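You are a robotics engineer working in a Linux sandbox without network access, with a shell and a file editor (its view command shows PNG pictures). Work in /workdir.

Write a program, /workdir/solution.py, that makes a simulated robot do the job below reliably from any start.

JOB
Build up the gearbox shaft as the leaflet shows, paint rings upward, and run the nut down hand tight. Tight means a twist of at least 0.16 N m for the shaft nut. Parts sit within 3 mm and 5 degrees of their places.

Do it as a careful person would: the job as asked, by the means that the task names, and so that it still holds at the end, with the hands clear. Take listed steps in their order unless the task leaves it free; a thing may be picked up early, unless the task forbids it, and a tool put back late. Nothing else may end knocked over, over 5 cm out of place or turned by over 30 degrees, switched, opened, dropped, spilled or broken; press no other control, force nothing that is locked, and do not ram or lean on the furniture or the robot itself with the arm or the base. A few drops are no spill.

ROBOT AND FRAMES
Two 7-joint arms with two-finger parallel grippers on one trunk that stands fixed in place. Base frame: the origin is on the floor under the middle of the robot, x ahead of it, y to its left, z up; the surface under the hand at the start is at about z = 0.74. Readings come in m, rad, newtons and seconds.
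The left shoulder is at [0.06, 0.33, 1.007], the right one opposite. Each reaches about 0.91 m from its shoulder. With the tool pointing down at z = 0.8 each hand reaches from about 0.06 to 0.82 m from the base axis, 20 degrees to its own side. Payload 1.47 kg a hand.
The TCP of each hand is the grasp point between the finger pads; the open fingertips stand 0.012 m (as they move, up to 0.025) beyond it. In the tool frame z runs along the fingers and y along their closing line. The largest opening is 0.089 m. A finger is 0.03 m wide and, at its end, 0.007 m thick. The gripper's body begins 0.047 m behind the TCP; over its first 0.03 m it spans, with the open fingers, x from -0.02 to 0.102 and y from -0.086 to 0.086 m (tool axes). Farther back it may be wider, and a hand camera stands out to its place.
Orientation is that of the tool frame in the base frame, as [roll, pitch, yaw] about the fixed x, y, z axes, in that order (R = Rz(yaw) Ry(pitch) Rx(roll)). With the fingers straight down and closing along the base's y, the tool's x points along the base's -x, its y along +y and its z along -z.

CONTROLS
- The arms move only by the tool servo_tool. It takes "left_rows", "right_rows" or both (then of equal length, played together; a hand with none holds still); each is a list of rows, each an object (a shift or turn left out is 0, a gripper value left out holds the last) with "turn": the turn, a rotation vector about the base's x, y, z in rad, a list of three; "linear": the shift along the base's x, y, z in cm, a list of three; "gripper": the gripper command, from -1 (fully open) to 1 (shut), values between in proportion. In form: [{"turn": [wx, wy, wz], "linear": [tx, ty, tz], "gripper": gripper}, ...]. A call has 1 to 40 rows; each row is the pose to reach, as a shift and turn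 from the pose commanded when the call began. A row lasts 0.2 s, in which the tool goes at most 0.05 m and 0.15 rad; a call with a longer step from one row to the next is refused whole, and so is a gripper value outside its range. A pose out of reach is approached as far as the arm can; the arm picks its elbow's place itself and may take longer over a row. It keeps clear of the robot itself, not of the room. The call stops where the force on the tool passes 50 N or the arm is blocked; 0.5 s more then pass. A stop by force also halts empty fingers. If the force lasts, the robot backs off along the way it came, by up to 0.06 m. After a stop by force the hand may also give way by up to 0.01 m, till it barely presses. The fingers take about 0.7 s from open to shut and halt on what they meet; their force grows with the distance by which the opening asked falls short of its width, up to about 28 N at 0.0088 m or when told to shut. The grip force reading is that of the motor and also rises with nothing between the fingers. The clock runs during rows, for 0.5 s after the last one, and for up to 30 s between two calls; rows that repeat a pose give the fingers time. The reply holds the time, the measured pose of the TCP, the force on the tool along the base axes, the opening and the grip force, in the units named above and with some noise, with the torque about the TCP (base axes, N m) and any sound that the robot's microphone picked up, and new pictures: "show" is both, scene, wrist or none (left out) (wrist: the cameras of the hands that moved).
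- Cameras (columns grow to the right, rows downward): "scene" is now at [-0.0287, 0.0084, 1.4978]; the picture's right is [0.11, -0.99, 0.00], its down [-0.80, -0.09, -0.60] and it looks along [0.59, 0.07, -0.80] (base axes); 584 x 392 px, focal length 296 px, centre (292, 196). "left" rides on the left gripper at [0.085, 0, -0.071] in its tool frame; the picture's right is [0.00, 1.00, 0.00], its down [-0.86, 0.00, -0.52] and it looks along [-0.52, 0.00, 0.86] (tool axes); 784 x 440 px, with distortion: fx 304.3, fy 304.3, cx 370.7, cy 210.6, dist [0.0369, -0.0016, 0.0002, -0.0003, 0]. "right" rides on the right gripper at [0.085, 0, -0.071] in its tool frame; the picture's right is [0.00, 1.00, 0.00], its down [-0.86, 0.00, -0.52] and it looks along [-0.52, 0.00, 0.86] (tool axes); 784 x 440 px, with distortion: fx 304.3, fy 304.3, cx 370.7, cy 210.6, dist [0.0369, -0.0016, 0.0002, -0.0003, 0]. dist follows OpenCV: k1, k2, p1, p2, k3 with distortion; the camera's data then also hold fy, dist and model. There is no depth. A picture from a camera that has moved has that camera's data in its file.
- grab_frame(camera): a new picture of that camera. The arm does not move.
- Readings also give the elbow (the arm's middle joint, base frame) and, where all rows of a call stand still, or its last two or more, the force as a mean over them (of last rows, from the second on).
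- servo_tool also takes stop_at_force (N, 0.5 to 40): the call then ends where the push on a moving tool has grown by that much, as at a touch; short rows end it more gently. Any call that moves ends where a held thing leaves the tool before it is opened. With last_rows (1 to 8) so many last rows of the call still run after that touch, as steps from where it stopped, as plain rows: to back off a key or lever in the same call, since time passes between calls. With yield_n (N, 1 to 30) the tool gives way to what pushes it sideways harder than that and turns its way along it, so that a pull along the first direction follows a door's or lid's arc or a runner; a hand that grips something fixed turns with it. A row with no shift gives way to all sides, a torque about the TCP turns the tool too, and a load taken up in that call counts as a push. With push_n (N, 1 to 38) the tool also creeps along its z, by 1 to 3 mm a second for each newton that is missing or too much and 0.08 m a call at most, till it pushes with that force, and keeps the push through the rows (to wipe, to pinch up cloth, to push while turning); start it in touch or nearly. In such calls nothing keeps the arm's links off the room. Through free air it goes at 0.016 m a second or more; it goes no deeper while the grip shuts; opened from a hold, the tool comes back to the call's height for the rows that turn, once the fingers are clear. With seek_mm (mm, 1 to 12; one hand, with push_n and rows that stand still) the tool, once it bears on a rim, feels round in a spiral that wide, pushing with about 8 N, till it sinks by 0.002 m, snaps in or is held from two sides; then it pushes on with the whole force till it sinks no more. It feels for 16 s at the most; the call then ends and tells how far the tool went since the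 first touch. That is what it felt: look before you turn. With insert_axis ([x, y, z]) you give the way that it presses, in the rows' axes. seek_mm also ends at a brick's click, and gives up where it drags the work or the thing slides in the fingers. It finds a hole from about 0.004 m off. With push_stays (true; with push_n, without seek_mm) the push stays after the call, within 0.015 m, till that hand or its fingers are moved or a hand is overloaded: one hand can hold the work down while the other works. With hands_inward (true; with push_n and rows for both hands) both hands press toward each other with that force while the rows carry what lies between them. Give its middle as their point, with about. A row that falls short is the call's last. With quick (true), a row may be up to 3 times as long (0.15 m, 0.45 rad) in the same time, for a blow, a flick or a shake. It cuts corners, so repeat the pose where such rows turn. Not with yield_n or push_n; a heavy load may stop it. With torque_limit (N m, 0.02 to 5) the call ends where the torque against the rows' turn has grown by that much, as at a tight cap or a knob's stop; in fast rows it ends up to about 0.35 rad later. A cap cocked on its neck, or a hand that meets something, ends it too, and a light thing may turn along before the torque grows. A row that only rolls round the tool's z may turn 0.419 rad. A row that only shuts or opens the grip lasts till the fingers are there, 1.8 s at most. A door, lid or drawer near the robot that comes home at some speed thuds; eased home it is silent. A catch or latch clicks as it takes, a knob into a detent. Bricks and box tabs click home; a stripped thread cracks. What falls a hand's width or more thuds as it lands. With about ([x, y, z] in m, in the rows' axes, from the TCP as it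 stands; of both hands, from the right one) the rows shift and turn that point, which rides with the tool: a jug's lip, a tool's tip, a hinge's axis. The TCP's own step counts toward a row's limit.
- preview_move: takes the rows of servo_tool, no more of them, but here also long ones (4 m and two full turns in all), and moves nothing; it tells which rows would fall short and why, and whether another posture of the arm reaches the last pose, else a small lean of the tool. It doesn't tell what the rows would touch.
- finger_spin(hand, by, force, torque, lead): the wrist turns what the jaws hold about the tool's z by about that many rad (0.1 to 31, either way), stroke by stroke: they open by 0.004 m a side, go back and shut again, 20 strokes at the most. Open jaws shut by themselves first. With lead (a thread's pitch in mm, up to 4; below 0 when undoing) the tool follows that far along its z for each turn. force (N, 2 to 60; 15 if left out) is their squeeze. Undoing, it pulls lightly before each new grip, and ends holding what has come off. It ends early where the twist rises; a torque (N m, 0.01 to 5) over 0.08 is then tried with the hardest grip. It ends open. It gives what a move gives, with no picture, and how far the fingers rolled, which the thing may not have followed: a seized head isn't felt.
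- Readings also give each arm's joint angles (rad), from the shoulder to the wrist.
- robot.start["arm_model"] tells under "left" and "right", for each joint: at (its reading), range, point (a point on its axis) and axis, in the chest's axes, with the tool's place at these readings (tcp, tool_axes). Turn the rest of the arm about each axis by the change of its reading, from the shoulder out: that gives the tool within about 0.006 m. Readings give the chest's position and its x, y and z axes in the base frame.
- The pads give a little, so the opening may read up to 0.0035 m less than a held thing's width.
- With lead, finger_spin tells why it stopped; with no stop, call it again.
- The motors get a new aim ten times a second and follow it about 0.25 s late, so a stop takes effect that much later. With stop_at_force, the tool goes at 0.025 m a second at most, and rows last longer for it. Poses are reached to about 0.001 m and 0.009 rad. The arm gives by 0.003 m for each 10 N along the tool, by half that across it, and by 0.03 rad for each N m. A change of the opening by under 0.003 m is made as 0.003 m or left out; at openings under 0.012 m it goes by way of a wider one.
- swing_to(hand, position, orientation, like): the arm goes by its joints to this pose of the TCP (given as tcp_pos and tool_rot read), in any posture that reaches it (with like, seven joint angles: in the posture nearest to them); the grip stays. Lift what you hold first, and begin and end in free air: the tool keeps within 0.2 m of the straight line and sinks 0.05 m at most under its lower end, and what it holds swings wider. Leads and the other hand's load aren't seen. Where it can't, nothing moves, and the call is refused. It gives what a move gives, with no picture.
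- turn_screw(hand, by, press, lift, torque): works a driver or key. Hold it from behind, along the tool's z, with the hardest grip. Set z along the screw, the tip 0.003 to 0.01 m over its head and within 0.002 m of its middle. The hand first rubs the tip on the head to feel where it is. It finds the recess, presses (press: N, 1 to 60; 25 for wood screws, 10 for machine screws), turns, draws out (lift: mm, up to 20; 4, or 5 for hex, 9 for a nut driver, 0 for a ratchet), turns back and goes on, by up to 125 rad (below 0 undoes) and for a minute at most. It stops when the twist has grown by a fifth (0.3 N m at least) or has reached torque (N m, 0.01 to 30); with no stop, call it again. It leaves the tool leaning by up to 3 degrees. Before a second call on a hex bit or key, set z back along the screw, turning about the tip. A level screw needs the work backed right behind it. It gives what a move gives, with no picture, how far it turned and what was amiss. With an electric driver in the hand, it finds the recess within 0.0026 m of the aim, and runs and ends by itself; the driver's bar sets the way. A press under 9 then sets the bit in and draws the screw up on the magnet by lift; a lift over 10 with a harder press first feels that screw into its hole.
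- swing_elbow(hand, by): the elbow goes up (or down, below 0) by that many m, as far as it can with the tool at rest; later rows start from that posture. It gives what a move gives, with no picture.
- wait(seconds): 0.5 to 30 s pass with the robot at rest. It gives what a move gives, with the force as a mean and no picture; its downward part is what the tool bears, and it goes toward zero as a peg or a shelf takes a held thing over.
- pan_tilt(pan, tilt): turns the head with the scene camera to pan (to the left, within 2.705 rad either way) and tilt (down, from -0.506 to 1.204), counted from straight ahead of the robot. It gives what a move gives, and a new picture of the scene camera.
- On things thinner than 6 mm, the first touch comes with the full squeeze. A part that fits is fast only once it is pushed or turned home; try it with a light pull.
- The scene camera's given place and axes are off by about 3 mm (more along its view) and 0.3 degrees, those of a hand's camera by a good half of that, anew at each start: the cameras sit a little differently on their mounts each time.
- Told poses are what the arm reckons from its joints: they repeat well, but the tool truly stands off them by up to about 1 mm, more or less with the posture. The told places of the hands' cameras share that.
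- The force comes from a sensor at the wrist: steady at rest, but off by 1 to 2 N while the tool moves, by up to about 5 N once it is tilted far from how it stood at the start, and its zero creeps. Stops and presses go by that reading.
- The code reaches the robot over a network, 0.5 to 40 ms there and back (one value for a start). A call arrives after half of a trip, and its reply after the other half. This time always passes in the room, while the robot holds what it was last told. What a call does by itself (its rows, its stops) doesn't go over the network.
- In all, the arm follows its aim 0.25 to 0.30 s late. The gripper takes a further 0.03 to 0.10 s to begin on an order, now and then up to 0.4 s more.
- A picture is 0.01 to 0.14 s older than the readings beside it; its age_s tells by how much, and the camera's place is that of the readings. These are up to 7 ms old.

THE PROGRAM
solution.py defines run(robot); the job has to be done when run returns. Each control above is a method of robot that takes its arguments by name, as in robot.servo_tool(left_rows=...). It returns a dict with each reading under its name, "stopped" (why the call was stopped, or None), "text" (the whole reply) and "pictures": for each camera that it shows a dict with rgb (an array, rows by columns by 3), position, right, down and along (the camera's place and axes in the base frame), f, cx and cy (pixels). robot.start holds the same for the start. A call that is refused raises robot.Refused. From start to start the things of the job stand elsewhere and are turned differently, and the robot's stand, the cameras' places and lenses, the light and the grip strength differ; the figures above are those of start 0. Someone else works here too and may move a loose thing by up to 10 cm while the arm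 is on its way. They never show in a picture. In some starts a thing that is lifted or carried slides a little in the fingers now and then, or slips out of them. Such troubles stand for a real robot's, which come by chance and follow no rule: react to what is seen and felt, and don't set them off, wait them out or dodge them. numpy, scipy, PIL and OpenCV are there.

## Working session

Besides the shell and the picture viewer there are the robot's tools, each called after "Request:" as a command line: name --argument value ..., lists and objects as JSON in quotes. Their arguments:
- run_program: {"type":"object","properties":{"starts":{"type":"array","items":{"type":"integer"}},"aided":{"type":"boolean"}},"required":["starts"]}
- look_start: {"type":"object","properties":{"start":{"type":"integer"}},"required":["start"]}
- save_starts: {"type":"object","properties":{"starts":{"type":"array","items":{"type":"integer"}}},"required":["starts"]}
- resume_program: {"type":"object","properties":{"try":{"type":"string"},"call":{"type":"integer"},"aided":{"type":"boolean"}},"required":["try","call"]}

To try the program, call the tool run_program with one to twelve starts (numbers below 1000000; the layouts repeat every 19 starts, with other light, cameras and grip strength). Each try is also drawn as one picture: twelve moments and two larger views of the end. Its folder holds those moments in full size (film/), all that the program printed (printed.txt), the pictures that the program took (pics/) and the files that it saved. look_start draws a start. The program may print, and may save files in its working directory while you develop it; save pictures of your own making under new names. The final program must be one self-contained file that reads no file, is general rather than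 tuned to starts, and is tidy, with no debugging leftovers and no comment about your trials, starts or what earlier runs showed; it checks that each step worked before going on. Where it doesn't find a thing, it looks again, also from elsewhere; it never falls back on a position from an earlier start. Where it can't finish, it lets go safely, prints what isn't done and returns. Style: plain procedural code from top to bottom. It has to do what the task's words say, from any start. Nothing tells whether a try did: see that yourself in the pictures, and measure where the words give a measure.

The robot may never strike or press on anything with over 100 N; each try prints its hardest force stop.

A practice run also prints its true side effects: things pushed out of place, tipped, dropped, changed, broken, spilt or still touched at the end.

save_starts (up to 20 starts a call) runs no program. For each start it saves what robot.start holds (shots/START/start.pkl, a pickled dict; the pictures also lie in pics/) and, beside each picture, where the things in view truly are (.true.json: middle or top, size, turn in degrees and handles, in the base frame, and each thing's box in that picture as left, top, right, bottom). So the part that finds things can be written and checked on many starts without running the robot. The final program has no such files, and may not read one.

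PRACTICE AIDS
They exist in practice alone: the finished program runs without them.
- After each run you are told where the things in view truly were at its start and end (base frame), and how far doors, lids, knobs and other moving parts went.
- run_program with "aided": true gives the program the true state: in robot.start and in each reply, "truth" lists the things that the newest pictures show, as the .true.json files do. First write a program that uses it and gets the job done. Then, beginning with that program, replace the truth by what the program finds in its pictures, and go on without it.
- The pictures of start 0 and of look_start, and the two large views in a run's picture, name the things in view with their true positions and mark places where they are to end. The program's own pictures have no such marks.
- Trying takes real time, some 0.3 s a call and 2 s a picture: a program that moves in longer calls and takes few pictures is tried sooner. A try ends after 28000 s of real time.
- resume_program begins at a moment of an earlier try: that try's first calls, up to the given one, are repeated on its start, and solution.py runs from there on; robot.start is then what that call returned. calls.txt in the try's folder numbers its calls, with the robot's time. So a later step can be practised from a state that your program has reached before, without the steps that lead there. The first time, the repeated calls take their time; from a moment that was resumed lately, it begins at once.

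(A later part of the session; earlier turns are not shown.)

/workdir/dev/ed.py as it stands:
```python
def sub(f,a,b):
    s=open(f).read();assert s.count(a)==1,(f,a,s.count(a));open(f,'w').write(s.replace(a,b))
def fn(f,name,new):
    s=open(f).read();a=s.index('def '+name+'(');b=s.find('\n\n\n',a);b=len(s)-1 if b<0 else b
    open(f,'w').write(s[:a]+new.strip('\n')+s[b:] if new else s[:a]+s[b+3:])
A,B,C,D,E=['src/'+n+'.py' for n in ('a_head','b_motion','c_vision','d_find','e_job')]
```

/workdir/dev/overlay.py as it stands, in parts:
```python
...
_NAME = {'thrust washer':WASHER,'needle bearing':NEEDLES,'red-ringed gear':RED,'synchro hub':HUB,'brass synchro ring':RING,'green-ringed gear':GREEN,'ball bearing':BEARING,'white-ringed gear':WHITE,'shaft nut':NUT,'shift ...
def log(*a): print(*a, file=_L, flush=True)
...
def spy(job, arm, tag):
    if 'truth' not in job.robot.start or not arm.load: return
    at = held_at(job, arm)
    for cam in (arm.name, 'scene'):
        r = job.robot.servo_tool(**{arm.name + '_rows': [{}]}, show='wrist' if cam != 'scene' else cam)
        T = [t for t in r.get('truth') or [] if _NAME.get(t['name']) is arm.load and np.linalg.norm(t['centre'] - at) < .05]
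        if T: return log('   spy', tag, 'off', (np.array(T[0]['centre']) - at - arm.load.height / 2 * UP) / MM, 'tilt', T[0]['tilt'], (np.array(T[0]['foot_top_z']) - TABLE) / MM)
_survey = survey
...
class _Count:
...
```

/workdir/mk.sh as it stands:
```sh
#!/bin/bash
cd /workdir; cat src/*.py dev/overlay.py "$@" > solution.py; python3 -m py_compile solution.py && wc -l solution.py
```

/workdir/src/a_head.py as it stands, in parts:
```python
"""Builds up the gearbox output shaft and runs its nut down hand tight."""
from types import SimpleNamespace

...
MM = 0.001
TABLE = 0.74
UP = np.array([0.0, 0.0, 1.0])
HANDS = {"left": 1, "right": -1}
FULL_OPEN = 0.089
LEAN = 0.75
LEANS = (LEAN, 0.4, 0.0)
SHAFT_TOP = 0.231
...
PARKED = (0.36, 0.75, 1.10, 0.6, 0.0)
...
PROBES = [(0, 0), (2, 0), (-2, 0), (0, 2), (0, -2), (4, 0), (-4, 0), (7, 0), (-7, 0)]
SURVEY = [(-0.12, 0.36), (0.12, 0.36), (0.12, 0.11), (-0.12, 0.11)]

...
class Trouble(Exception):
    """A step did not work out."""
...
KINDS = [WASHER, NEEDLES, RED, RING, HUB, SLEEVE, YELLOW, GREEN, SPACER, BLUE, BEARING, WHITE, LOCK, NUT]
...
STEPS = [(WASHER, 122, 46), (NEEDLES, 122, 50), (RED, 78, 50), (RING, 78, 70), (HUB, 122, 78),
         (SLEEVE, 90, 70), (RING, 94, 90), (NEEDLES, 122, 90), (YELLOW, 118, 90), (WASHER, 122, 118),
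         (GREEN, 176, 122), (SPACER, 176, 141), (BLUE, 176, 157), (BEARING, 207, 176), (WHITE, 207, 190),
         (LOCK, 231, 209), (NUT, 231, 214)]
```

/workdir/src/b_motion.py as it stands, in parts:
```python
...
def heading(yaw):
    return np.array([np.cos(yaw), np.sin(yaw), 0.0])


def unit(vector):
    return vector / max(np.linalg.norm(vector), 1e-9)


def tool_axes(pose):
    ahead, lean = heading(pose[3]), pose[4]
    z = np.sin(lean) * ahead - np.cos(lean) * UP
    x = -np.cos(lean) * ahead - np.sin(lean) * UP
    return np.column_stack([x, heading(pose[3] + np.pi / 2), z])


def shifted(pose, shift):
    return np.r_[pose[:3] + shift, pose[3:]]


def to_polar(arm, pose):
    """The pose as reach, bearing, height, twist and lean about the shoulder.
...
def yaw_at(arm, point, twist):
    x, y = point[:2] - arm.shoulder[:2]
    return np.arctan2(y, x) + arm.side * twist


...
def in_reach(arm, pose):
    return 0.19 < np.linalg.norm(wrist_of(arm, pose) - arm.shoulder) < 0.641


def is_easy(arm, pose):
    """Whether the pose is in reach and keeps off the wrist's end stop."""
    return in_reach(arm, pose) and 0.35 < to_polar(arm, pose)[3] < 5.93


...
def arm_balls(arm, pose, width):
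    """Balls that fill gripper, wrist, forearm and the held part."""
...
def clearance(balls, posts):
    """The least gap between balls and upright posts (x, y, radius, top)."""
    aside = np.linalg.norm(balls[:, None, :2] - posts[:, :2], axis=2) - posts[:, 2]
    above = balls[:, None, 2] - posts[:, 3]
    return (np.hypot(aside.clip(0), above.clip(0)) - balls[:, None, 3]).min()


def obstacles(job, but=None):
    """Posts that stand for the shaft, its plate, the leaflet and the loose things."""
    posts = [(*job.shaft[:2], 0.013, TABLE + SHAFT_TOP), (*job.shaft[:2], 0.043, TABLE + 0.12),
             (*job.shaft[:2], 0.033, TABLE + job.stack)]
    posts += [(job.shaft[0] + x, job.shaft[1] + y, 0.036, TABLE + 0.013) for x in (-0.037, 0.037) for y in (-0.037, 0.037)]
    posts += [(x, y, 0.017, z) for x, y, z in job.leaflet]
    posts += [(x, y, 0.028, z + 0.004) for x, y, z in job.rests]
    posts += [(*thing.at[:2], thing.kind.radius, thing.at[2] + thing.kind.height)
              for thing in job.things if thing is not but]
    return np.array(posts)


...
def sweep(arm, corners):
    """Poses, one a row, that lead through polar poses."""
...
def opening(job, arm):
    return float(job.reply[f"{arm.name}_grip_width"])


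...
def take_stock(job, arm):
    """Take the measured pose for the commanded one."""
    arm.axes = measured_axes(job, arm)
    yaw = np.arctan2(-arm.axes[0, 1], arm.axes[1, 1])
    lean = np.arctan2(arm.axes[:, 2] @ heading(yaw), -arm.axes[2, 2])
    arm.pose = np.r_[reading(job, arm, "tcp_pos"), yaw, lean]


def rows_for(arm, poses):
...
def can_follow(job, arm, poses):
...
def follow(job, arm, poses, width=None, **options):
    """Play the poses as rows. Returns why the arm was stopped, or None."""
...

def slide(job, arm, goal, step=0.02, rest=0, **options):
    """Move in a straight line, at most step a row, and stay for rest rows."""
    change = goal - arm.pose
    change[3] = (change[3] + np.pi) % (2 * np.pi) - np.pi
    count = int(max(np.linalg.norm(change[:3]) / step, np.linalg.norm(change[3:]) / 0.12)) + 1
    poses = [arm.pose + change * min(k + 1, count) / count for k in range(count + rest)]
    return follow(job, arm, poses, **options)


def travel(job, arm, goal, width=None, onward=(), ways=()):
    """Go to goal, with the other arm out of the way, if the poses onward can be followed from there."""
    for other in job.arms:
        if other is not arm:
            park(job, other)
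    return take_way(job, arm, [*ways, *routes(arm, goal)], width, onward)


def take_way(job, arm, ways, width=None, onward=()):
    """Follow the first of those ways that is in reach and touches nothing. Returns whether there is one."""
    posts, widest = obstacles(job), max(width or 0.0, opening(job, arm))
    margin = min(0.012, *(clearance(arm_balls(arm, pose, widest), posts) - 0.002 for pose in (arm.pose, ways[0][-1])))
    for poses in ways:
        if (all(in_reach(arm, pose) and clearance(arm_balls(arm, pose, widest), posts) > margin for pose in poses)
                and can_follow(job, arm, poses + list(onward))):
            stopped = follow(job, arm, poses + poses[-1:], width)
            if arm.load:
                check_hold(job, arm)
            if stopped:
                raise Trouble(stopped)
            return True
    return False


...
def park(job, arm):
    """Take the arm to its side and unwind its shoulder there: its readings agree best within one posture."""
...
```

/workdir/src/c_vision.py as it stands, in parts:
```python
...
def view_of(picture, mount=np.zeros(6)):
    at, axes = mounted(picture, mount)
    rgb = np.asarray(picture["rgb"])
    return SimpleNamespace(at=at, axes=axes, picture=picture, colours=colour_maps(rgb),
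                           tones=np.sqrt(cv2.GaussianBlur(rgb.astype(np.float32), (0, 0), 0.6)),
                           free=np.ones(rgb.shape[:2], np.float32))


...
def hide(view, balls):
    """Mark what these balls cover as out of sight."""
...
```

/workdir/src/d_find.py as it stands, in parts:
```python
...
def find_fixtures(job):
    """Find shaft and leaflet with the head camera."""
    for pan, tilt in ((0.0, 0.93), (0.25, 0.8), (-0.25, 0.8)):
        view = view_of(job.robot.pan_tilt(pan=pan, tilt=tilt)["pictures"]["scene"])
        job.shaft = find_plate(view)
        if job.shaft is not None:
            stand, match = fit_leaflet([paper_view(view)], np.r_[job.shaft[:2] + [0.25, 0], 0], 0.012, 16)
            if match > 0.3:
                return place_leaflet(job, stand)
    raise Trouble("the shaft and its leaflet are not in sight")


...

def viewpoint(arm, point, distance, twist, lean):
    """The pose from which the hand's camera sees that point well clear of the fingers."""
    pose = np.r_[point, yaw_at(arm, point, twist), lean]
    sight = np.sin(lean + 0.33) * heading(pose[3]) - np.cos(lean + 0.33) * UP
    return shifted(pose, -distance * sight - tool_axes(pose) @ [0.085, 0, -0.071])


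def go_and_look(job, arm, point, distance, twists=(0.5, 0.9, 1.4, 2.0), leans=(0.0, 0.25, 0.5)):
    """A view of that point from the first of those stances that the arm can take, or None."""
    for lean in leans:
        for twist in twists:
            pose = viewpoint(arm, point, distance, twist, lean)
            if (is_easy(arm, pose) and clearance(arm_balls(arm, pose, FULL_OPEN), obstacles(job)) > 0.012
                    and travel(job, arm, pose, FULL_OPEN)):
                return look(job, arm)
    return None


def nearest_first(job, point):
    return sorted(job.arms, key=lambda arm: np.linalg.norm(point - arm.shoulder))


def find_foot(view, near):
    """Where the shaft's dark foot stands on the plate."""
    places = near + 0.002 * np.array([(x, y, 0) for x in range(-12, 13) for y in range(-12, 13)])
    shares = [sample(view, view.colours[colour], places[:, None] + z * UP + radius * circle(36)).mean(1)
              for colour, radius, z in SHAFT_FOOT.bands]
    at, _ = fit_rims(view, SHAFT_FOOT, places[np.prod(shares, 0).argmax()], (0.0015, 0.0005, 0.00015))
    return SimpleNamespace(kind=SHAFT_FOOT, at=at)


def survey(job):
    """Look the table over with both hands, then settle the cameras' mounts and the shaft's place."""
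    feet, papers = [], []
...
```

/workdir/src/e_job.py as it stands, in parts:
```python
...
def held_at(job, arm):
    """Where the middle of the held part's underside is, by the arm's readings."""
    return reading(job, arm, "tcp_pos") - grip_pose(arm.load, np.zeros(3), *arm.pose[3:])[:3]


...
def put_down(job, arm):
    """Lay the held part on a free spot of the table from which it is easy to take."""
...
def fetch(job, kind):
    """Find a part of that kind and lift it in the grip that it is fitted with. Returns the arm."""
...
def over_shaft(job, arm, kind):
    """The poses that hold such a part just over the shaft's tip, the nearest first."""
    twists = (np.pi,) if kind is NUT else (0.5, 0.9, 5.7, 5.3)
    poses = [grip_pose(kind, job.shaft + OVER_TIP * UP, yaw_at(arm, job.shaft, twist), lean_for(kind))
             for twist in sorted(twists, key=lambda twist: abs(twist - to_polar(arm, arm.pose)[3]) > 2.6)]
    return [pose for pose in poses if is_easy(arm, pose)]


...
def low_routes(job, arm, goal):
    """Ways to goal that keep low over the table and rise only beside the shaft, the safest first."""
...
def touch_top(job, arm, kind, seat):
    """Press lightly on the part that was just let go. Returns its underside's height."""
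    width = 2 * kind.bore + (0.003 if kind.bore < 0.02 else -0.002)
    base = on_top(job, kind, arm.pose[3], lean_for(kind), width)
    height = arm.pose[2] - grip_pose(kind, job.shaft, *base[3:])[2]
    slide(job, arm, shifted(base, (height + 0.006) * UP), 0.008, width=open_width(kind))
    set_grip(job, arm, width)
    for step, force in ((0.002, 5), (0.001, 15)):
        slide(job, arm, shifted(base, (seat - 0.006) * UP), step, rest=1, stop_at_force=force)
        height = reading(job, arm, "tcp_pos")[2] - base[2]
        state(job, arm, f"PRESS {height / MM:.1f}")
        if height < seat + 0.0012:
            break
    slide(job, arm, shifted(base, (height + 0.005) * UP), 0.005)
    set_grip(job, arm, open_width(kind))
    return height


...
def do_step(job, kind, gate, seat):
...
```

View /workdir/v/m.png

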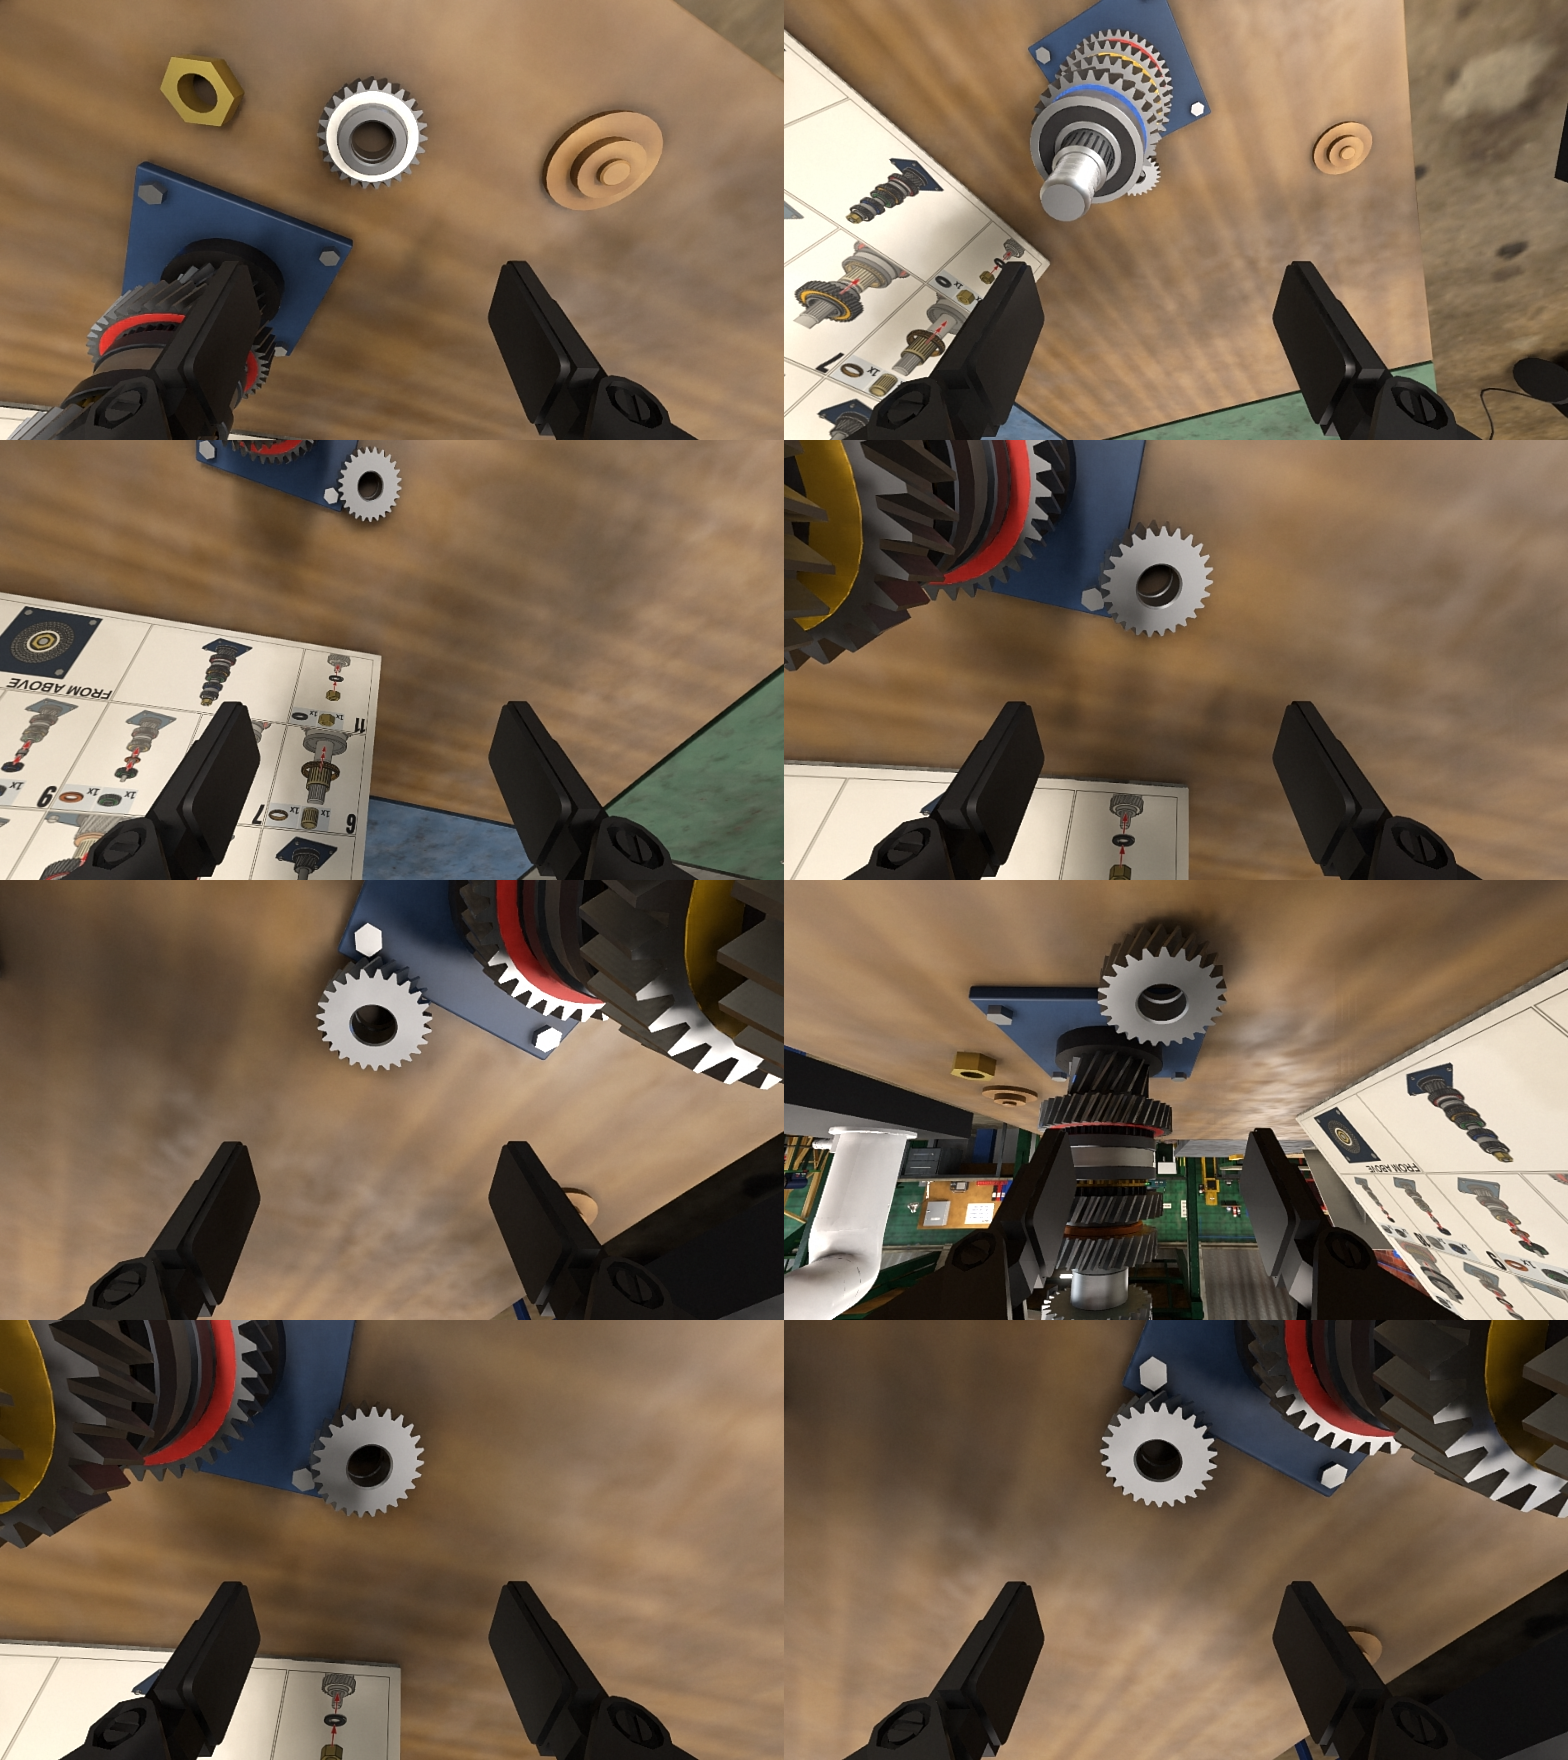

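```bash
cd /workdir && python3 - <<'E'
exec(open('dev/ed.py').read())
fn(B,'slide','''
def slide(job, arm, goal, step=0.02, rest=0, **options):
    """Move in a straight line, at most step a row, and stay for rest rows.

    Empty fingers that leave a part which they pressed on may be stopped as if they had lost it; they go on.
    """
    for _ in range(3):
        change = goal - arm.pose
        change[3] = (change[3] + np.pi) % (2 * np.pi) - np.pi
        count = int(max(np.linalg.norm(change[:3]) / step, np.linalg.norm(change[3:]) / 0.12)) + 1
        stopped = follow(job, arm, [arm.pose + change * min(k + 1, count) / count for k in range(count + rest)], **options)
        if arm.load or "left the tool" not in (stopped or ""):
            break
    return stopped
''')
sub(B,'''            if stopped:
                raise Trouble(stopped)
''','''            if stopped:
                slide(job, arm, shifted(arm.pose, 0.04 * UP), stop_at_force=10)
                raise Trouble(stopped)
''')
sub(A,'from types import','from itertools import product\nfrom types import')
sub(A,'FULL_OPEN = 0.089\n','FULL_OPEN = 0.089\nCAMERA = np.array([0.085, 0.0, -0.071])\n')
fn(D,'viewpoint','''
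def line_of_sight(arm, point, twist, lean):
    """The way that the hand's camera looks at a point which it sees well clear of the fingers."""
    return np.sin(lean + 0.33) * heading(yaw_at(arm, point, twist)) - np.cos(lean + 0.33) * UP
''')
fn(D,'go_and_look','''
def go_and_look(job, arm, point, distance, twists=(0.5, 0.9, 1.4, 2.0), leans=(0.0, 0.25, 0.5)):
    """A view of that point, past the shaft, from the first of those stances that the arm can take, or None."""
    for lean, twist in product(leans, twists):
        sight = line_of_sight(arm, point, twist, lean)
        pose = np.r_[point, yaw_at(arm, point, twist), lean]
        pose = shifted(pose, -distance * sight - tool_axes(pose) @ CAMERA)
        beam = np.array([(*(point - back * sight), 0.015) for back in np.arange(0.05, distance, 0.02)])
        if (is_easy(arm, pose) and clearance(beam, shaft_posts(job)) > 0
                and clearance(arm_balls(arm, pose, FULL_OPEN), obstacles(job)) > 0.012
                and travel(job, arm, pose, FULL_OPEN)):
            return look(job, arm)
    return None


def views_around(job, point):
    """Up to three views of that point from different sides."""
    views = []
    for distance, lean, arm, twist in product((0.19, 0.26), (0.2, 0.0, 0.5), nearest_first(job, point), ALL_ROUND):
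        sight = line_of_sight(arm, point, twist, lean)
        if len(views) < 3 and all(sight @ unit(point - view.at) < 0.8 for view in views):
            view = go_and_look(job, arm, point, distance, (twist,), (lean,))
            if view:
                views.append(view)
    return views
''')
sub(A,'SURVEY =','ALL_ROUND = np.arange(0.5, 5.8, 0.4)\nSURVEY =')
sub(B,'''def obstacles(job, but=None):
    """Posts that stand for the shaft, its plate, the leaflet and the loose things."""
    posts = [(*job.shaft[:2], 0.013, TABLE + SHAFT_TOP), (*job.shaft[:2], 0.043, TABLE + 0.12),
             (*job.shaft[:2], 0.033, TABLE + job.stack)]
''','''def shaft_posts(job):
    return np.array([(*job.shaft[:2], radius, TABLE + top)
                     for radius, top in ((0.013, SHAFT_TOP), (0.043, 0.12), (0.033, job.stack))])


def obstacles(job, but=None):
    """Posts that stand for the shaft, its plate, the leaflet and the loose things."""
    posts = list(shaft_posts(job))
''')
sub(E,"width = 2 * kind.bore + (0.003 if kind.bore < 0.02 else -0.002)","width = 2 * kind.bore + 0.003")
E
cat > dev/x4.py <<'E'
# collects dropped parts
_VIEWS = []
def look(job, arm):
    r = job.robot.grab_frame(camera=arm.name)
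    p = dict(r['pictures'][arm.name]); rgb = np.asarray(p['rgb'])
    _VIEWS.append(dict(picture=dict(p, rgb=cv2.imencode('.png', rgb)[1]), arm=SimpleNamespace(**vars(arm)), width=opening(job, arm), truth=r.get('truth')))
    view = view_of(p, job.mounts[arm.name])
    hide(view, arm_balls(arm, arm.pose, opening(job, arm)))
    hide(view, [np.r_[point, 0.014] for point in job.leaflet if point[2] > TABLE + 0.04])
    hide(view, [np.r_[job.shaft + z * UP, 0.035 if z < job.stack else 0.016] for z in np.arange(0.02, 0.24, 0.01)])
    return view
def drop(job, arm, rng):
    goal = over_shaft(job, arm, arm.load)[0]
    for other in job.arms:
        if other is not arm: park(job, other)
    posts = obstacles(job); W = opening(job, arm)
    for poses in low_routes(job, arm, goal):
        if all(in_reach(arm, p) and clearance(arm_balls(arm, p, W), posts) > .007 for p in poses) and can_follow(job, arm, poses): break
    else: raise Trouble('no drop route')
    d = np.array([np.linalg.norm(p[:3] - goal[:3]) for p in poses])
    k = max(0, int(np.argmax(d < rng.uniform(0.085, 0.2))) - 1)
    k0 = max(0, k - 6)
    if k0: follow(job, arm, poses[:k0])
    end = min(len(poses) - 1, k + 3)
    rows = rows_for(arm, poses[k0:end]); rows[k - k0]['gripper'] = -1.0
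    job.reply = job.robot.servo_tool(**{arm.name + '_rows': rows + rows[-1:] * 3}); take_stock(job, arm)
    job.last_seen = np.r_[held_at(job, arm)[:2], TABLE]; arm.load = None
    job.reply = job.robot.wait(seconds=2)
def run(robot):
    robot = _Count(robot)
    arms = [SimpleNamespace(name=name, side=side, shoulder=np.array([0.06, 0.33 * side, 1.007]), load=None) for name, side in HANDS.items()]
    job = SimpleNamespace(robot=robot, reply=robot.start, arms=arms, mounts={name: np.zeros(6) for name in HANDS}, things=[], rests=[], felt=[], stack=0.046)
    for arm in arms:
        take_stock(job, arm); follow(job, arm, sweep(arm, [to_polar(arm, arm.pose), np.array(PARKED)])); park(job, arm)
    find_fixtures(job); job.last_seen = job.shaft; survey(job)
    rng = np.random.default_rng(int(job.shaft[0] * 1e7))
    K = rng.choice([0, 0, 0, 3, 3, 9])
    for kind, gate, seat in STEPS[:K]: do_step(job, kind, gate * MM, seat * MM)
    n = 0
    for kind, _, _ in STEPS[K:] * 4:
        if job.reply['clock'] > 1500: break
        if not any(t.kind is kind for t in job.things): continue
        try:
            for a in arms:
                if a.load: put_down(job, a)
            arm = fetch(job, kind)
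            drop(job, arm, rng)
            _VIEWS.clear(); T = None
            spots = [job.shaft + [x, side * y, 0] for x, y in SURVEY + [(0, 0.1)] for side in HANDS.values()]
            for spot in [job.last_seen] + sorted(spots, key=lambda s: np.linalg.norm(s - job.last_seen)):
                for a in nearest_first(job, spot):
                    if go_and_look(job, a, spot, 0.33, ALL_ROUND): break
                else: continue
                T = [t for t in _VIEWS[-1]['truth'] if _NAME.get(t['name']) is kind and np.linalg.norm(t['centre'][:2] - job.shaft[:2]) > .02
                     and all(np.linalg.norm(t['centre'][:2] - o.at[:2]) > .012 for o in job.things if o.kind is kind)]
                if T: break
            if not T: log('DROP', kind.name, 'lost', (job.last_seen - job.shaft) / MM); continue
            T = T[0]; c = np.array(T['centre']); ns = len(_VIEWS)
            state0 = {k: v for k, v in vars(job).items() if k not in ('robot', 'reply', 'things')}
            state0['things'] = [dict(vars(t), kind=t.kind.name, sightings=[]) for t in job.things if t.kind in KINDS]
            state0['others'] = [(t.at, t.kind.radius, t.kind.height) for t in job.things if t.kind not in KINDS]
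            state0 = pickle.dumps(state0)
            fake = SimpleNamespace(kind=SimpleNamespace(name='x', radius=kind.radius + .006, height=T['foot_top_z'][1] - TABLE, bands=kind.bands, rims=kind.rims, bore=kind.bore), at=np.r_[c[:2], TABLE], trust=1e9, sightings=[], doubted=False)
            job.things.append(fake)
            if c[2] > .7: views_around(job, np.r_[c[:2] + rng.normal(0, .005, 2), TABLE + .012])
            log('DROP', kind.name, n, 'from', (job.last_seen - job.shaft)[:2] / MM, 'to', (c - job.shaft) / MM, 'tilt', T['tilt'], 'foot', round((T['foot_top_z'][0] - TABLE) / MM), 'views', ns, len(_VIEWS) - ns)
            pickle.dump(dict(kind=kind.name, job=state0, truth=T, search=_VIEWS[:ns], views=_VIEWS[ns:]), open(f'drop{n}.pkl', 'wb')); n += 1
            if (T['tilt'] < 2 or T['tilt'] > 178 and 'gear' not in kind.name) and T['foot_top_z'][0] < TABLE + .002: fake.kind, fake.trust = kind, 1.0
        except (Trouble, Hopeless, robot.Refused) as e: log('ERR', e)
_is_gone = is_gone
def is_gone(view, thing): return thing.kind.name != 'x' and _is_gone(view, thing)
E
sed -i 's/if t.kind in KINDS\]/if t.kind.name != "x"]/; s/if t.kind not in KINDS\]/if t.kind.name == "x"]/' dev/x4.py; ./mk.sh dev/x4.py
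```

```text
1341 solution.py
```

Request:
run_program --starts '[0,1,4,5,6,7,9,12]' --aided true

```text
start 0: the program ran to its end; ended at 1524 s after 1028 calls; force stops 0; side effects: gb bearing was dropped, not set down; gb fourth was dropped, not set down; gb fifth was dropped, not set down; gb sleeve was dropped, not set down; gb second was dropped, not set down; gb first was dropped, not set down; picture: runs/026_start0/film.png
truly, at the start (base frame, m): thrust washer middle [0.395, 0.165, 0.754], turned -109.0 degrees; needle bearing middle [0.613, 0.185, 0.754], turned 88.0 degrees; red-ringed gear middle [0.446, 0.458, 0.754], turned -111.0 degrees; brass synchro ring middle [0.55, -0.237, 0.744], turned -159.0 degrees; synchro hub middle [0.671, 0.082, 0.746], turned -112.0 degrees; shift sleeve middle [0.648, -0.059, 0.752], turned 21.0 degrees; brass synchro ring middle [0.369, 0.312, 0.744], turned -5.0 degrees; needle bearing middle [0.339, 0.474, 0.754], turned 13.0 degrees; yellow-ringed gear middle [0.748, -0.279, 0.754], turned -67.0 degrees; thrust washer middle [0.356, -0.088, 0.754], turned -84.0 degrees; green-ringed gear middle [0.608, 0.265, 0.749], turned -108.0 degrees; spacer tube middle [0.497, -0.346, 0.748], turned -123.0 degrees; blue-ringed gear middle [0.54, -0.139, 0.749], turned -92.0 degrees; ball bearing middle [0.5, 0.254, 0.747], turned -162.0 degrees; white-ringed gear middle [0.569, 0.47, 0.749], turned 53.0 degrees; dark lock washer middle [0.37, -0.185, 0.754], turned -95.0 degrees
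truly, at the end (base frame, m):

start 1: the program ran to its end; ended at 1550 s after 952 calls; force stops 0; side effects: gb hub was dropped, not set down; gb fifth was dropped, not set down; gb sleeve was dropped, not set down; gb second was dropped, not set down; gb fourth was dropped, not set down; picture: runs/026_start1/film.png
truly, at the start (base frame, m): thrust washer middle [0.544, 0.202, 0.754], turned -76.0 degrees; needle bearing middle [0.746, -0.11, 0.754], turned 91.0 degrees; red-ringed gear middle [0.578, 0.303, 0.754], turned -12.0 degrees; brass synchro ring middle [0.494, -0.321, 0.744], turned -88.0 degrees; synchro hub middle [0.44, 0.371, 0.746], turned 141.0 degrees; shift sleeve middle [0.613, -0.197, 0.752], turned -70.0 degrees; brass synchro ring middle [0.688, 0.23, 0.744], turned -137.0 degrees; needle bearing middle [0.533, 0.414, 0.754], turned -18.0 degrees; yellow-ringed gear middle [0.602, -0.313, 0.754], turned -80.0 degrees; thrust washer middle [0.473, -0.11, 0.754], turned -58.0 degrees; green-ringed gear middle [0.725, 0.053, 0.749], turned 105.0 degrees; spacer tube middle [0.447, -0.394, 0.748], turned -65.0 degrees; blue-ringed gear middle [0.609, -0.098, 0.749], turned -39.0 degrees; ball bearing middle [0.724, 0.354, 0.747], turned 95.0 degrees; white-ringed gear middle [0.6, 0.449, 0.749], turned -92.0 degrees; dark lock washer middle [0.409, -0.205, 0.754], turned -77.0 degrees
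truly, at the end (base frame, m):

start 4: the program ran to its end; ended at 1541 s after 827 calls; force stops 0; side effects: gb sleeve was dropped, not set down; gb third was dropped, not set down; gb fifth was dropped, not set down; gb fourth was dropped, not set down; gb first was dropped, not set down; gb second was dropped, not set down; picture: runs/026_start4/film.png
truly, at the start (base frame, m): thrust washer middle [0.373, 0.224, 0.754], turned -51.0 degrees; needle bearing middle [0.639, -0.088, 0.754], turned 65.0 degrees; red-ringed gear middle [0.531, 0.194, 0.754], turned -62.0 degrees; brass synchro ring middle [0.404, -0.392, 0.744], turned 51.0 degrees; synchro hub middle [0.611, 0.076, 0.746], turned 52.0 degrees; shift sleeve middle [0.557, -0.274, 0.752], turned 23.0 degrees; brass synchro ring middle [0.305, 0.324, 0.744], turned -72.0 degrees; needle bearing middle [0.702, 0.199, 0.754], turned 93.0 degrees; yellow-ringed gear middle [0.545, -0.143, 0.754], turned -20.0 degrees; thrust washer middle [0.398, -0.12, 0.754], turned -70.0 degrees; green-ringed gear middle [0.73, 0.365, 0.749], turned -150.0 degrees; spacer tube middle [0.312, -0.078, 0.748], turned -61.0 degrees; blue-ringed gear middle [0.337, 0.033, 0.749], turned -5.0 degrees; ball bearing middle [0.502, 0.392, 0.747], turned -36.0 degrees; white-ringed gear middle [0.383, 0.478, 0.749], turned -120.0 degrees; dark lock washer middle [0.435, -0.275, 0.754], turned -67.0 degrees
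truly, at the end (base frame, m): thrust washer middle [0.387, 0.105, 0.742], turned -84.0 degrees; needle bearing middle [0.509, -0.048, 0.754], turned 79.0 degrees; red-ringed gear middle [0.492, 0.156, 0.754], turned -179.0 degrees; brass synchro ring middle [0.426, -0.048, 0.744], turned 113.0 degrees; synchro hub middle [0.642, 0.054, 0.746], turned 94.0 degrees; shift sleeve middle [0.624, -0.015, 0.752], turned 55.0 degrees; brass synchro ring middle [0.303, 0.326, 0.744], turned -70.0 degrees; needle bearing middle [0.552, -0.045, 0.756], turned -109.0 degrees; yellow-ringed gear middle [0.45, -0.183, 0.754], turned -35.0 degrees; thrust washer middle [0.397, -0.119, 0.754], turned -69.0 degrees; green-ringed gear middle [0.569, 0.192, 0.749], turned -117.0 degrees; spacer tube middle [0.389, 0.065, 0.748], turned -60.0 degrees; blue-ringed gear middle [0.35, -0.045, 0.749], turned -7.0 degrees; ball bearing middle [0.422, 0.143, 0.747], turned -123.0 degrees; white-ringed gear middle [0.349, 0.056, 0.749], turned 158.0 degrees; dark lock washer middle [0.491, -0.061, 0.756], turned -51.0 degrees

start 5: the program ran to its end; ended at 1574 s after 858 calls; force stops 0; side effects: gb third was dropped, not set down; gb fifth was dropped, not set down; gb hub was dropped, not set down; gb sleeve was dropped, not set down; gb second was dropped, not set down; picture: runs/026_start5/film.png
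truly, at the start (base frame, m): thrust washer middle [0.49, 0.036, 0.754], turned -83.0 degrees; needle bearing middle [0.531, -0.128, 0.754], turned 31.0 degrees; red-ringed gear middle [0.719, 0.116, 0.754], turned -178.0 degrees; brass synchro ring middle [0.553, -0.495, 0.744], turned 105.0 degrees; synchro hub middle [0.604, 0.209, 0.746], turned 9.0 degrees; shift sleeve middle [0.66, -0.463, 0.752], turned 9.0 degrees; brass synchro ring middle [0.512, 0.171, 0.744], turned -43.0 degrees; needle bearing middle [0.791, -0.061, 0.754], turned -155.0 degrees; yellow-ringed gear middle [0.687, -0.223, 0.754], turned 108.0 degrees; thrust washer middle [0.578, -0.252, 0.754], turned -93.0 degrees; green-ringed gear middle [0.63, 0.409, 0.749], turned 46.0 degrees; spacer tube middle [0.465, -0.272, 0.748], turned 167.0 degrees; blue-ringed gear middle [0.759, 0.028, 0.749], turned -88.0 degrees; ball bearing middle [0.48, 0.337, 0.747], turned 131.0 degrees; white-ringed gear middle [0.532, -0.053, 0.749], turned 74.0 degrees; dark lock washer middle [0.583, -0.329, 0.754], turned -83.0 degrees
truly, at the end (base frame, m):

start 6: the program ran to its end; ended at 1530 s after 775 calls; force stops 0; side effects: gb needle b on the floor; gb spacer on the floor; gb fourth was dropped, not set down; gb third was dropped, not set down; gb fifth was dropped, not set down; gb sleeve was dropped, not set down; picture: runs/026_start6/film.png
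truly, at the start (base frame, m): thrust washer middle [0.461, 0.073, 0.754], turned -77.0 degrees; needle bearing middle [0.684, -0.384, 0.754], turned -73.0 degrees; red-ringed gear middle [0.53, 0.185, 0.754], turned 0.0 degrees; brass synchro ring middle [0.512, -0.398, 0.744], turned -52.0 degrees; synchro hub middle [0.707, 0.008, 0.746], turned -105.0 degrees; shift sleeve middle [0.805, -0.367, 0.752], turned -35.0 degrees; brass synchro ring middle [0.453, 0.298, 0.744], turned 156.0 degrees; needle bearing middle [0.453, -0.021, 0.754], turned 79.0 degrees; yellow-ringed gear middle [0.692, -0.23, 0.754], turned -118.0 degrees; thrust washer middle [0.485, -0.187, 0.754], turned -76.0 degrees; green-ringed gear middle [0.788, 0.25, 0.749], turned 73.0 degrees; spacer tube middle [0.411, -0.189, 0.748], turned 148.0 degrees; blue-ringed gear middle [0.679, 0.107, 0.749], turned 64.0 degrees; ball bearing middle [0.586, 0.362, 0.747], turned 83.0 degrees; white-ringed gear middle [0.43, 0.187, 0.749], turned 122.0 degrees; dark lock washer middle [0.444, -0.284, 0.754], turned -80.0 degrees
truly, at the end (base frame, m): thrust washer middle [0.493, -0.06, 0.742], turned -96.0 degrees; needle bearing middle [0.585, -0.049, 0.804], turned -34.0 degrees; red-ringed gear middle [0.584, -0.049, 0.804], turned -39.0 degrees; brass synchro ring middle [0.712, -0.123, 0.744], turned -83.0 degrees; synchro hub middle [0.528, 0.045, 0.746], turned -43.0 degrees; shift sleeve middle [0.607, -0.135, 0.757], turned 81.0 degrees; brass synchro ring middle [0.563, 0.106, 0.744], turned -65.0 degrees; yellow-ringed gear middle [0.662, -0.003, 0.761], turned 156.0 degrees; green-ringed gear middle [0.481, -0.003, 0.749], turned 52.0 degrees; blue-ringed gear middle [0.645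, 0.071, 0.749], turned -163.0 degrees; ball bearing middle [0.677, 0.093, 0.759], turned 56.0 degrees; white-ringed gear middle [0.465, -0.108, 0.749], turned 105.0 degrees; dark lock washer middle [0.543, -0.147, 0.742], turned 134.0 degrees; shaft nut middle [0.573, -0.166, 0.747], turned -56.0 degrees; washer rest middle [0.461, 0.073, 0.748], turned -77.0 degrees; washer rest middle [0.485, -0.187, 0.748], turned -76.0 degrees

start 7: the program ran to its end; ended at 1522 s after 737 calls; force stops 0; side effects: gb sleeve was dropped, not set down; gb hub was dropped, not set down; gb bearing was dropped, not set down; gb fourth was dropped, not set down; gb third was dropped, not set down; picture: runs/026_start7/film.png
truly, at the start (base frame, m): thrust washer middle [0.468, 0.156, 0.754], turned -115.0 degrees; needle bearing middle [0.612, -0.419, 0.754], turned -25.0 degrees; red-ringed gear middle [0.565, 0.141, 0.754], turned 175.0 degrees; brass synchro ring middle [0.518, -0.417, 0.744], turned 44.0 degrees; synchro hub middle [0.704, 0.034, 0.746], turned 99.0 degrees; shift sleeve middle [0.697, -0.139, 0.752], turned 150.0 degrees; brass synchro ring middle [0.675, 0.345, 0.744], turned -96.0 degrees; needle bearing middle [0.68, 0.152, 0.754], turned -88.0 degrees; yellow-ringed gear middle [0.579, -0.307, 0.754], turned -59.0 degrees; thrust washer middle [0.48, -0.133, 0.754], turned -62.0 degrees; green-ringed gear middle [0.524, 0.276, 0.749], turned -15.0 degrees; spacer tube middle [0.393, -0.334, 0.748], turned 148.0 degrees; blue-ringed gear middle [0.603, -0.161, 0.749], turned 170.0 degrees; ball bearing middle [0.461, 0.058, 0.747], turned 97.0 degrees; white-ringed gear middle [0.42, -0.02, 0.749], turned 96.0 degrees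; dark lock washer middle [0.433, -0.245, 0.754], turned -96.0 degrees
truly, at the end (base frame, m): thrust washer middle [0.497, 0.004, 0.742], turned -142.0 degrees; needle bearing middle [0.735, -0.386, 0.756], turned 44.0 degrees; red-ringed gear middle [0.565, 0.141, 0.754], turned 175.0 degrees; brass synchro ring middle [0.526, -0.1, 0.744], turned 103.0 degrees; synchro hub middle [0.694, 0.087, 0.75], turned 28.0 degrees; shift sleeve middle [0.715, -0.24, 0.752], turned -119.0 degrees; brass synchro ring middle [0.724, 0.048, 0.744], turned 175.0 degrees; needle bearing middle [0.695, -0.062, 0.754], turned -158.0 degrees; yellow-ringed gear middle [0.539, -0.237, 0.754], turned -60.0 degrees; thrust washer middle [0.456, -0.074, 0.742], turned -61.0 degrees; green-ringed gear middle [0.61, 0.373, 0.749], turned -63.0 degrees; spacer tube middle [0.463, -0.026, 0.748], turned -101.0 degrees; blue-ringed gear middle [0.592, -0.11, 0.749], turned -164.0 degrees; ball bearing middle [0.48, 0.01, 0.751], turned -63.0 degrees; white-ringed gear middle [0.464, 0.065, 0.749], turned 121.0 degrees; dark lock washer middle [0.58, -0.113, 0.761], turned -80.0 degrees

start 9: the program ran to its end; ended at 1549 s after 1051 calls; force stops 0; side effects: gb sleeve was dropped, not set down; gb fourth was dropped, not set down; gb hub was dropped, not set down; gb third was dropped, not set down; gb fifth was dropped, not set down; gb bearing was dropped, not set down; picture: runs/026_start9/film.png
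truly, at the start (base frame, m): thrust washer middle [0.462, 0.25, 0.754], turned -96.0 degrees; needle bearing middle [0.712, 0.212, 0.754], turned -58.0 degrees; red-ringed gear middle [0.71, 0.374, 0.754], turned 104.0 degrees; brass synchro ring middle [0.418, -0.289, 0.744], turned 171.0 degrees; synchro hub middle [0.703, 0.052, 0.746], turned -34.0 degrees; shift sleeve middle [0.511, -0.315, 0.752], turned 10.0 degrees; brass synchro ring middle [0.602, 0.495, 0.744], turned 58.0 degrees; needle bearing middle [0.464, 0.052, 0.754], turned -10.0 degrees; yellow-ringed gear middle [0.703, -0.116, 0.754], turned 118.0 degrees; thrust washer middle [0.558, -0.074, 0.754], turned -60.0 degrees; green-ringed gear middle [0.526, 0.341, 0.749], turned -104.0 degrees; spacer tube middle [0.435, -0.116, 0.748], turned 17.0 degrees; blue-ringed gear middle [0.693, -0.255, 0.749], turned -106.0 degrees; ball bearing middle [0.599, 0.187, 0.747], turned -139.0 degrees; white-ringed gear middle [0.389, 0.158, 0.749], turned -15.0 degrees; dark lock washer middle [0.435, -0.208, 0.754], turned -92.0 degrees
truly, at the end (base frame, m):

start 12: the program ran to its end; ended at 1531 s after 1026 calls; force stops 0; side effects: gb bearing was dropped, not set down; gb second was dropped, not set down; gb hub was dropped, not set down; gb sleeve was dropped, not set down; picture: runs/026_start12/film.png
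truly, at the start (base frame, m): thrust washer middle [0.501, 0.065, 0.754], turned -59.0 degrees; needle bearing middle [0.554, -0.433, 0.754], turned 164.0 degrees; red-ringed gear middle [0.54, 0.177, 0.754], turned 164.0 degrees; brass synchro ring middle [0.474, -0.438, 0.744], turned 31.0 degrees; synchro hub middle [0.726, -0.11, 0.746], turned 90.0 degrees; shift sleeve middle [0.533, -0.593, 0.752], turned 149.0 degrees; brass synchro ring middle [0.403, 0.211, 0.744], turned 172.0 degrees; needle bearing middle [0.462, -0.15, 0.754], turned 79.0 degrees; yellow-ringed gear middle [0.672, -0.394, 0.754], turned 3.0 degrees; thrust washer middle [0.516, -0.273, 0.754], turned -76.0 degrees; green-ringed gear middle [0.701, 0.089, 0.749], turned -40.0 degrees; spacer tube middle [0.439, -0.226, 0.748], turned 13.0 degrees; blue-ringed gear middle [0.613, -0.268, 0.749], turned 59.0 degrees; ball bearing middle [0.602, 0.306, 0.747], turned -169.0 degrees; white-ringed gear middle [0.717, 0.21, 0.749], turned 172.0 degrees; dark lock washer middle [0.425, -0.309, 0.754], turned -101.0 degrees
truly, at the end (base frame, m): 
the thrust washer is not where it was
```

```bash
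cd /workdir; cat runs/026*/log.txt | grep -c DROP; grep -E "DROP|ERR" runs/026*/log.txt | grep -v "tilt 0 foot 0" | sed 's/runs.026_start//; s/.log.txt//; s/DROP//; s/\.[0-9]*//g; s/  */ /g' | cut -c1-120
```

```text
130
0: needle bearing 1 from [-12 28] to [ 45 122 15 ] tilt 90 foot -7 views 1 3
0: synchro ring 3 from [-25 -54] to [ -53 -108 4 ] tilt 180 foot 0 views 1 3
0:ERR the synchro hub is not where it was
0: shift sleeve 4 from [ 70 -111] to [ 93 -191 12 ] tilt 180 foot 0 views 1 3
0:ERR the needle bearing is not where it was
0: yellow gear 6 from [-13 -31 ] to [ -36 -114 19 ] tilt 13 foot -7 views 1 3
0: green gear 8 from [39 53 ] to [ 85 133 37 ] tilt 0 foot 28 views 1 3
0:ERR the spacer tube slipped out of the fingers
0: blue gear lost [-44 -91 0 ]
0: ball bearing lost [ 10 117 0 ]
0: white gear lost [ 10 117 0 ]
0: lock washer lost [-28 -62 0 ]
0: shaft nut lost [-61 -5 0 ]
0:ERR the thrust washer is out of reach
0:ERR the needle bearing is not where it was
0: red gear lost [-88 -11 0 ]
0: synchro ring lost [-50 -27 0 ]
0:ERR the synchro hub is out of reach
0:ERR something is in the way at the shift sleeve
0:ERR the synchro ring is not where it was
0:ERR something is in the way at the thrust washer
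1:ERR something is in the way at the red gear
1: synchro ring 2 from [-42 -80] to [ -72 -129 7 ] tilt 6 foot 0 views 1 3
1: synchro hub 3 from [-78 45] to [-80 61 13 ] tilt 16 foot -2 views 1 3
1: shift sleeve 4 from [ 56 -82] to [ 122 -155 12 ] tilt 180 foot 0 views 1 3
1: synchro ring 5 from [ 74 130] to [ -72 -129 7 ] tilt 6 foot 0 views 1 3
1: needle bearing 6 from [ -0 116] to [ 0 90 16 ] tilt 90 foot -3 views 1 3
1: yellow gear lost [-88 -48 0 ]
1: thrust washer lost [-29 -1 0 ]
1: green gear lost [149 -0 0 ]
1: spacer tube lost [-90 0 0 ]
1: blue gear lost [ 4 -88 0 ]
1:ERR something is in the way at the ball bearing
1: white gear lost [ 74 130 0 ]
1:ERR the lock washer is not where it was
1: shaft nut lost [-89 0 0 ]
1: thrust washer lost [-150 -0 0 ]
1: needle bearing lost [ 48 -76 0 ]
1: shift sleeve lost [ 74 -130 0 ]
12: synchro hub lost [59 2 0 ]
12: shift sleeve lost [ 56 -81 0 ]
12: synchro ring lost [ 55 -81 0 ]
12: needle bearing lost [ 3 -57 0 ]
12: yellow gear lost [ 72 -110 0 ]
12: thrust washer lost [ 0 115 0 ]
12: green gear lost [ 0 115 0 ]
12:ERR the fingers missed the spacer tube
12: blue gear lost [ 0 -115 0 ]
12: ball bearing lost [ 2 59 0 ]
12: white gear lost [ 0 115 0 ]
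12: lock washer lost [-99 -57 0 ]
12: shaft nut lost [ 3 55 0 ]
12: synchro ring lost [-115 1 0 ]
12: needle bearing lost [ 74 -130 0 ]
4:ERR row 1 steps farther than a row can; nothing moved
4:ERR the synchro ring slipped out of the fingers
4: needle bearing 5 from [34 49] to [ 66 -95 16 ] tilt 90 foot -2 views 1 3
4: yellow gear 6 from [ 9 -82] to [ -35 -233 14 ] tilt 180 foot 0 views 1 3
4:ERR the thrust washer slipped out of the fingers
4: green gear 7 from [49 75] to [ 70 145 9 ] tilt 180 foot 0 views 1 3
4: lock washer 12 from [ 0 -116 ] to [ 5 -111 16 ] tilt 68 foot -4 views 1 3
4: shaft nut lost [-58 31 0 ]
4:ERR the thrust washer is out of reach
4: red gear 13 from [ 9 146] to [ 6 105 14 ] tilt 180 foot 0 views 1 3
4:ERR the synchro ring slipped out of the fingers
4:ERR the shift sleeve slipped out of the fingers
4:ERR the thrust washer is out of reach
4:ERR the spacer tube is out of reach
4:ERR the ball bearing is out of reach
4:ERR the shaft nut may have moved
4:ERR the thrust washer is out of reach
4:ERR the synchro ring is out of reach
4:ERR something is in the way at the synchro hub
4:ERR the synchro ring is out of reach
4:ERR the thrust washer is out of reach
4:ERR the spacer tube is out of reach
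5: shift sleeve 2 from [-77 -46] to [-115 -46 12 ] tilt 180 foot 0 views 1 3
5: needle bearing 4 from [32 49] to [68 77 16 ] tilt 90 foot -4 views 1 3
5: yellow gear 5 from [ 0 -115] to [-115 -43 34 ] tilt 180 foot 20 views 1 3
5: thrust washer lost [-88 -8 0 ]
5: green gear lost [ 5 145 0 ]
5: spacer tube lost [ -57 -100 0 ]
5: blue gear lost [53 26 0 ]
5: ball bearing lost [ 75 130 0 ]
5: white gear lost [-49 32 0 ]
5: lock washer lost [ 7 -68 0 ]
5:ERR the shaft nut had to be laid in a handier place
5: synchro ring lost [ 47 -74 0 ]
6: shift sleeve 2 from [ 7 -59] to [ 22 -85 17 ] tilt 171 foot -1 views 1 3
6:ERR the needle bearing is not where it was
6: yellow gear 4 from [129 -75] to [77 50 21 ] tilt 162 foot -8 views 1 3
6: spacer tube 7 from [-49 -28] to [ -81 -237 -732 ] tilt 0 foot -740 views 1 0
6: blue gear lost [ 70 111 0 ]
6: ball bearing 8 from [ 75 131 ] to [ 92 142 19 ] tilt 37 foot -4 views 1 3
6: lock washer 10 from [-26 -51] to [-41 -97 2 ] tilt 180 foot 0 views 1 3
6:ERR the shaft nut is out of reach
6:ERR the synchro hub is out of reach
6:ERR the needle bearing is not where it was
6:ERR the thrust washer is out of reach
6:ERR the green gear is out of reach
6:ERR the lock washer is out of reach
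6:ERR the shaft nut is out of reach
6:ERR the synchro hub is out of reach
6: synchro ring 15 from [ 5 88] to [-21 155 4 ] tilt 180 foot 0 views 1 3
7:ERR row 1 steps farther than a row can; nothing moved
7:ERR the needle bearing slipped out of the fingers
7: synchro ring 4 from [75 34] to [137 43 11 ] tilt 165 foot -3 views 1 3
7: needle bearing 5 from [ 58 100] to [ 148 -386 16 ] tilt 90 foot -6 views 1 3
7:ERR the fingers missed the yellow gear
7: blue gear lost [ 3 -58 0 ]
7: ball bearing lost [-52 29 0 ]
7: white gear lost [-130 75 0 ]
7: lock washer 9 from [ 1 -59] to [ -6 -113 21 ] tilt 0 foot 19 views 1 3
7:ERR the shaft nut may have moved
7:ERR something is in the way at the thrust washer
7: needle bearing 10 from [ 74 -130] to [ 148 -386 16 ] tilt 90 foot -6 views 1 3
7:ERR something is in the way at the red gear
7:ERR the synchro ring is out of reach
7: synchro hub 11 from [20 25] to [107 86 10 ] tilt 171 foot -1 views 1 3
9: thrust washer lost [-77 45 0 ]
9: needle bearing lost [17 23 0 ]
9: red gear lost [56 81 0 ]
9: synchro ring 0 from [-77 50] to [-133 76 7 ] tilt 7 foot -1 views 1 3
9: synchro hub lost [59 -2 0 ]
9: shift sleeve lost [-78 -44 0 ]
9: synchro ring lost [-26 55 0 ]
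9:ERR the needle bearing is not where it was
9: yellow gear lost [ 75 -130 0 ]
9: thrust washer lost [ 74 -131 0 ]
9: green gear lost [-26 55 0 ]
9: spacer tube lost [ 48 -76 0 ]
9: blue gear lost [ 48 -76 0 ]
9: ball bearing lost [ 4 89 0 ]
9: white gear lost [-26 56 0 ]
9: lock washer lost [ 17 -26 0 ]
9: shaft nut lost [ 57 -97 0 ]
9: needle bearing lost [-59 -1 0 ]
```

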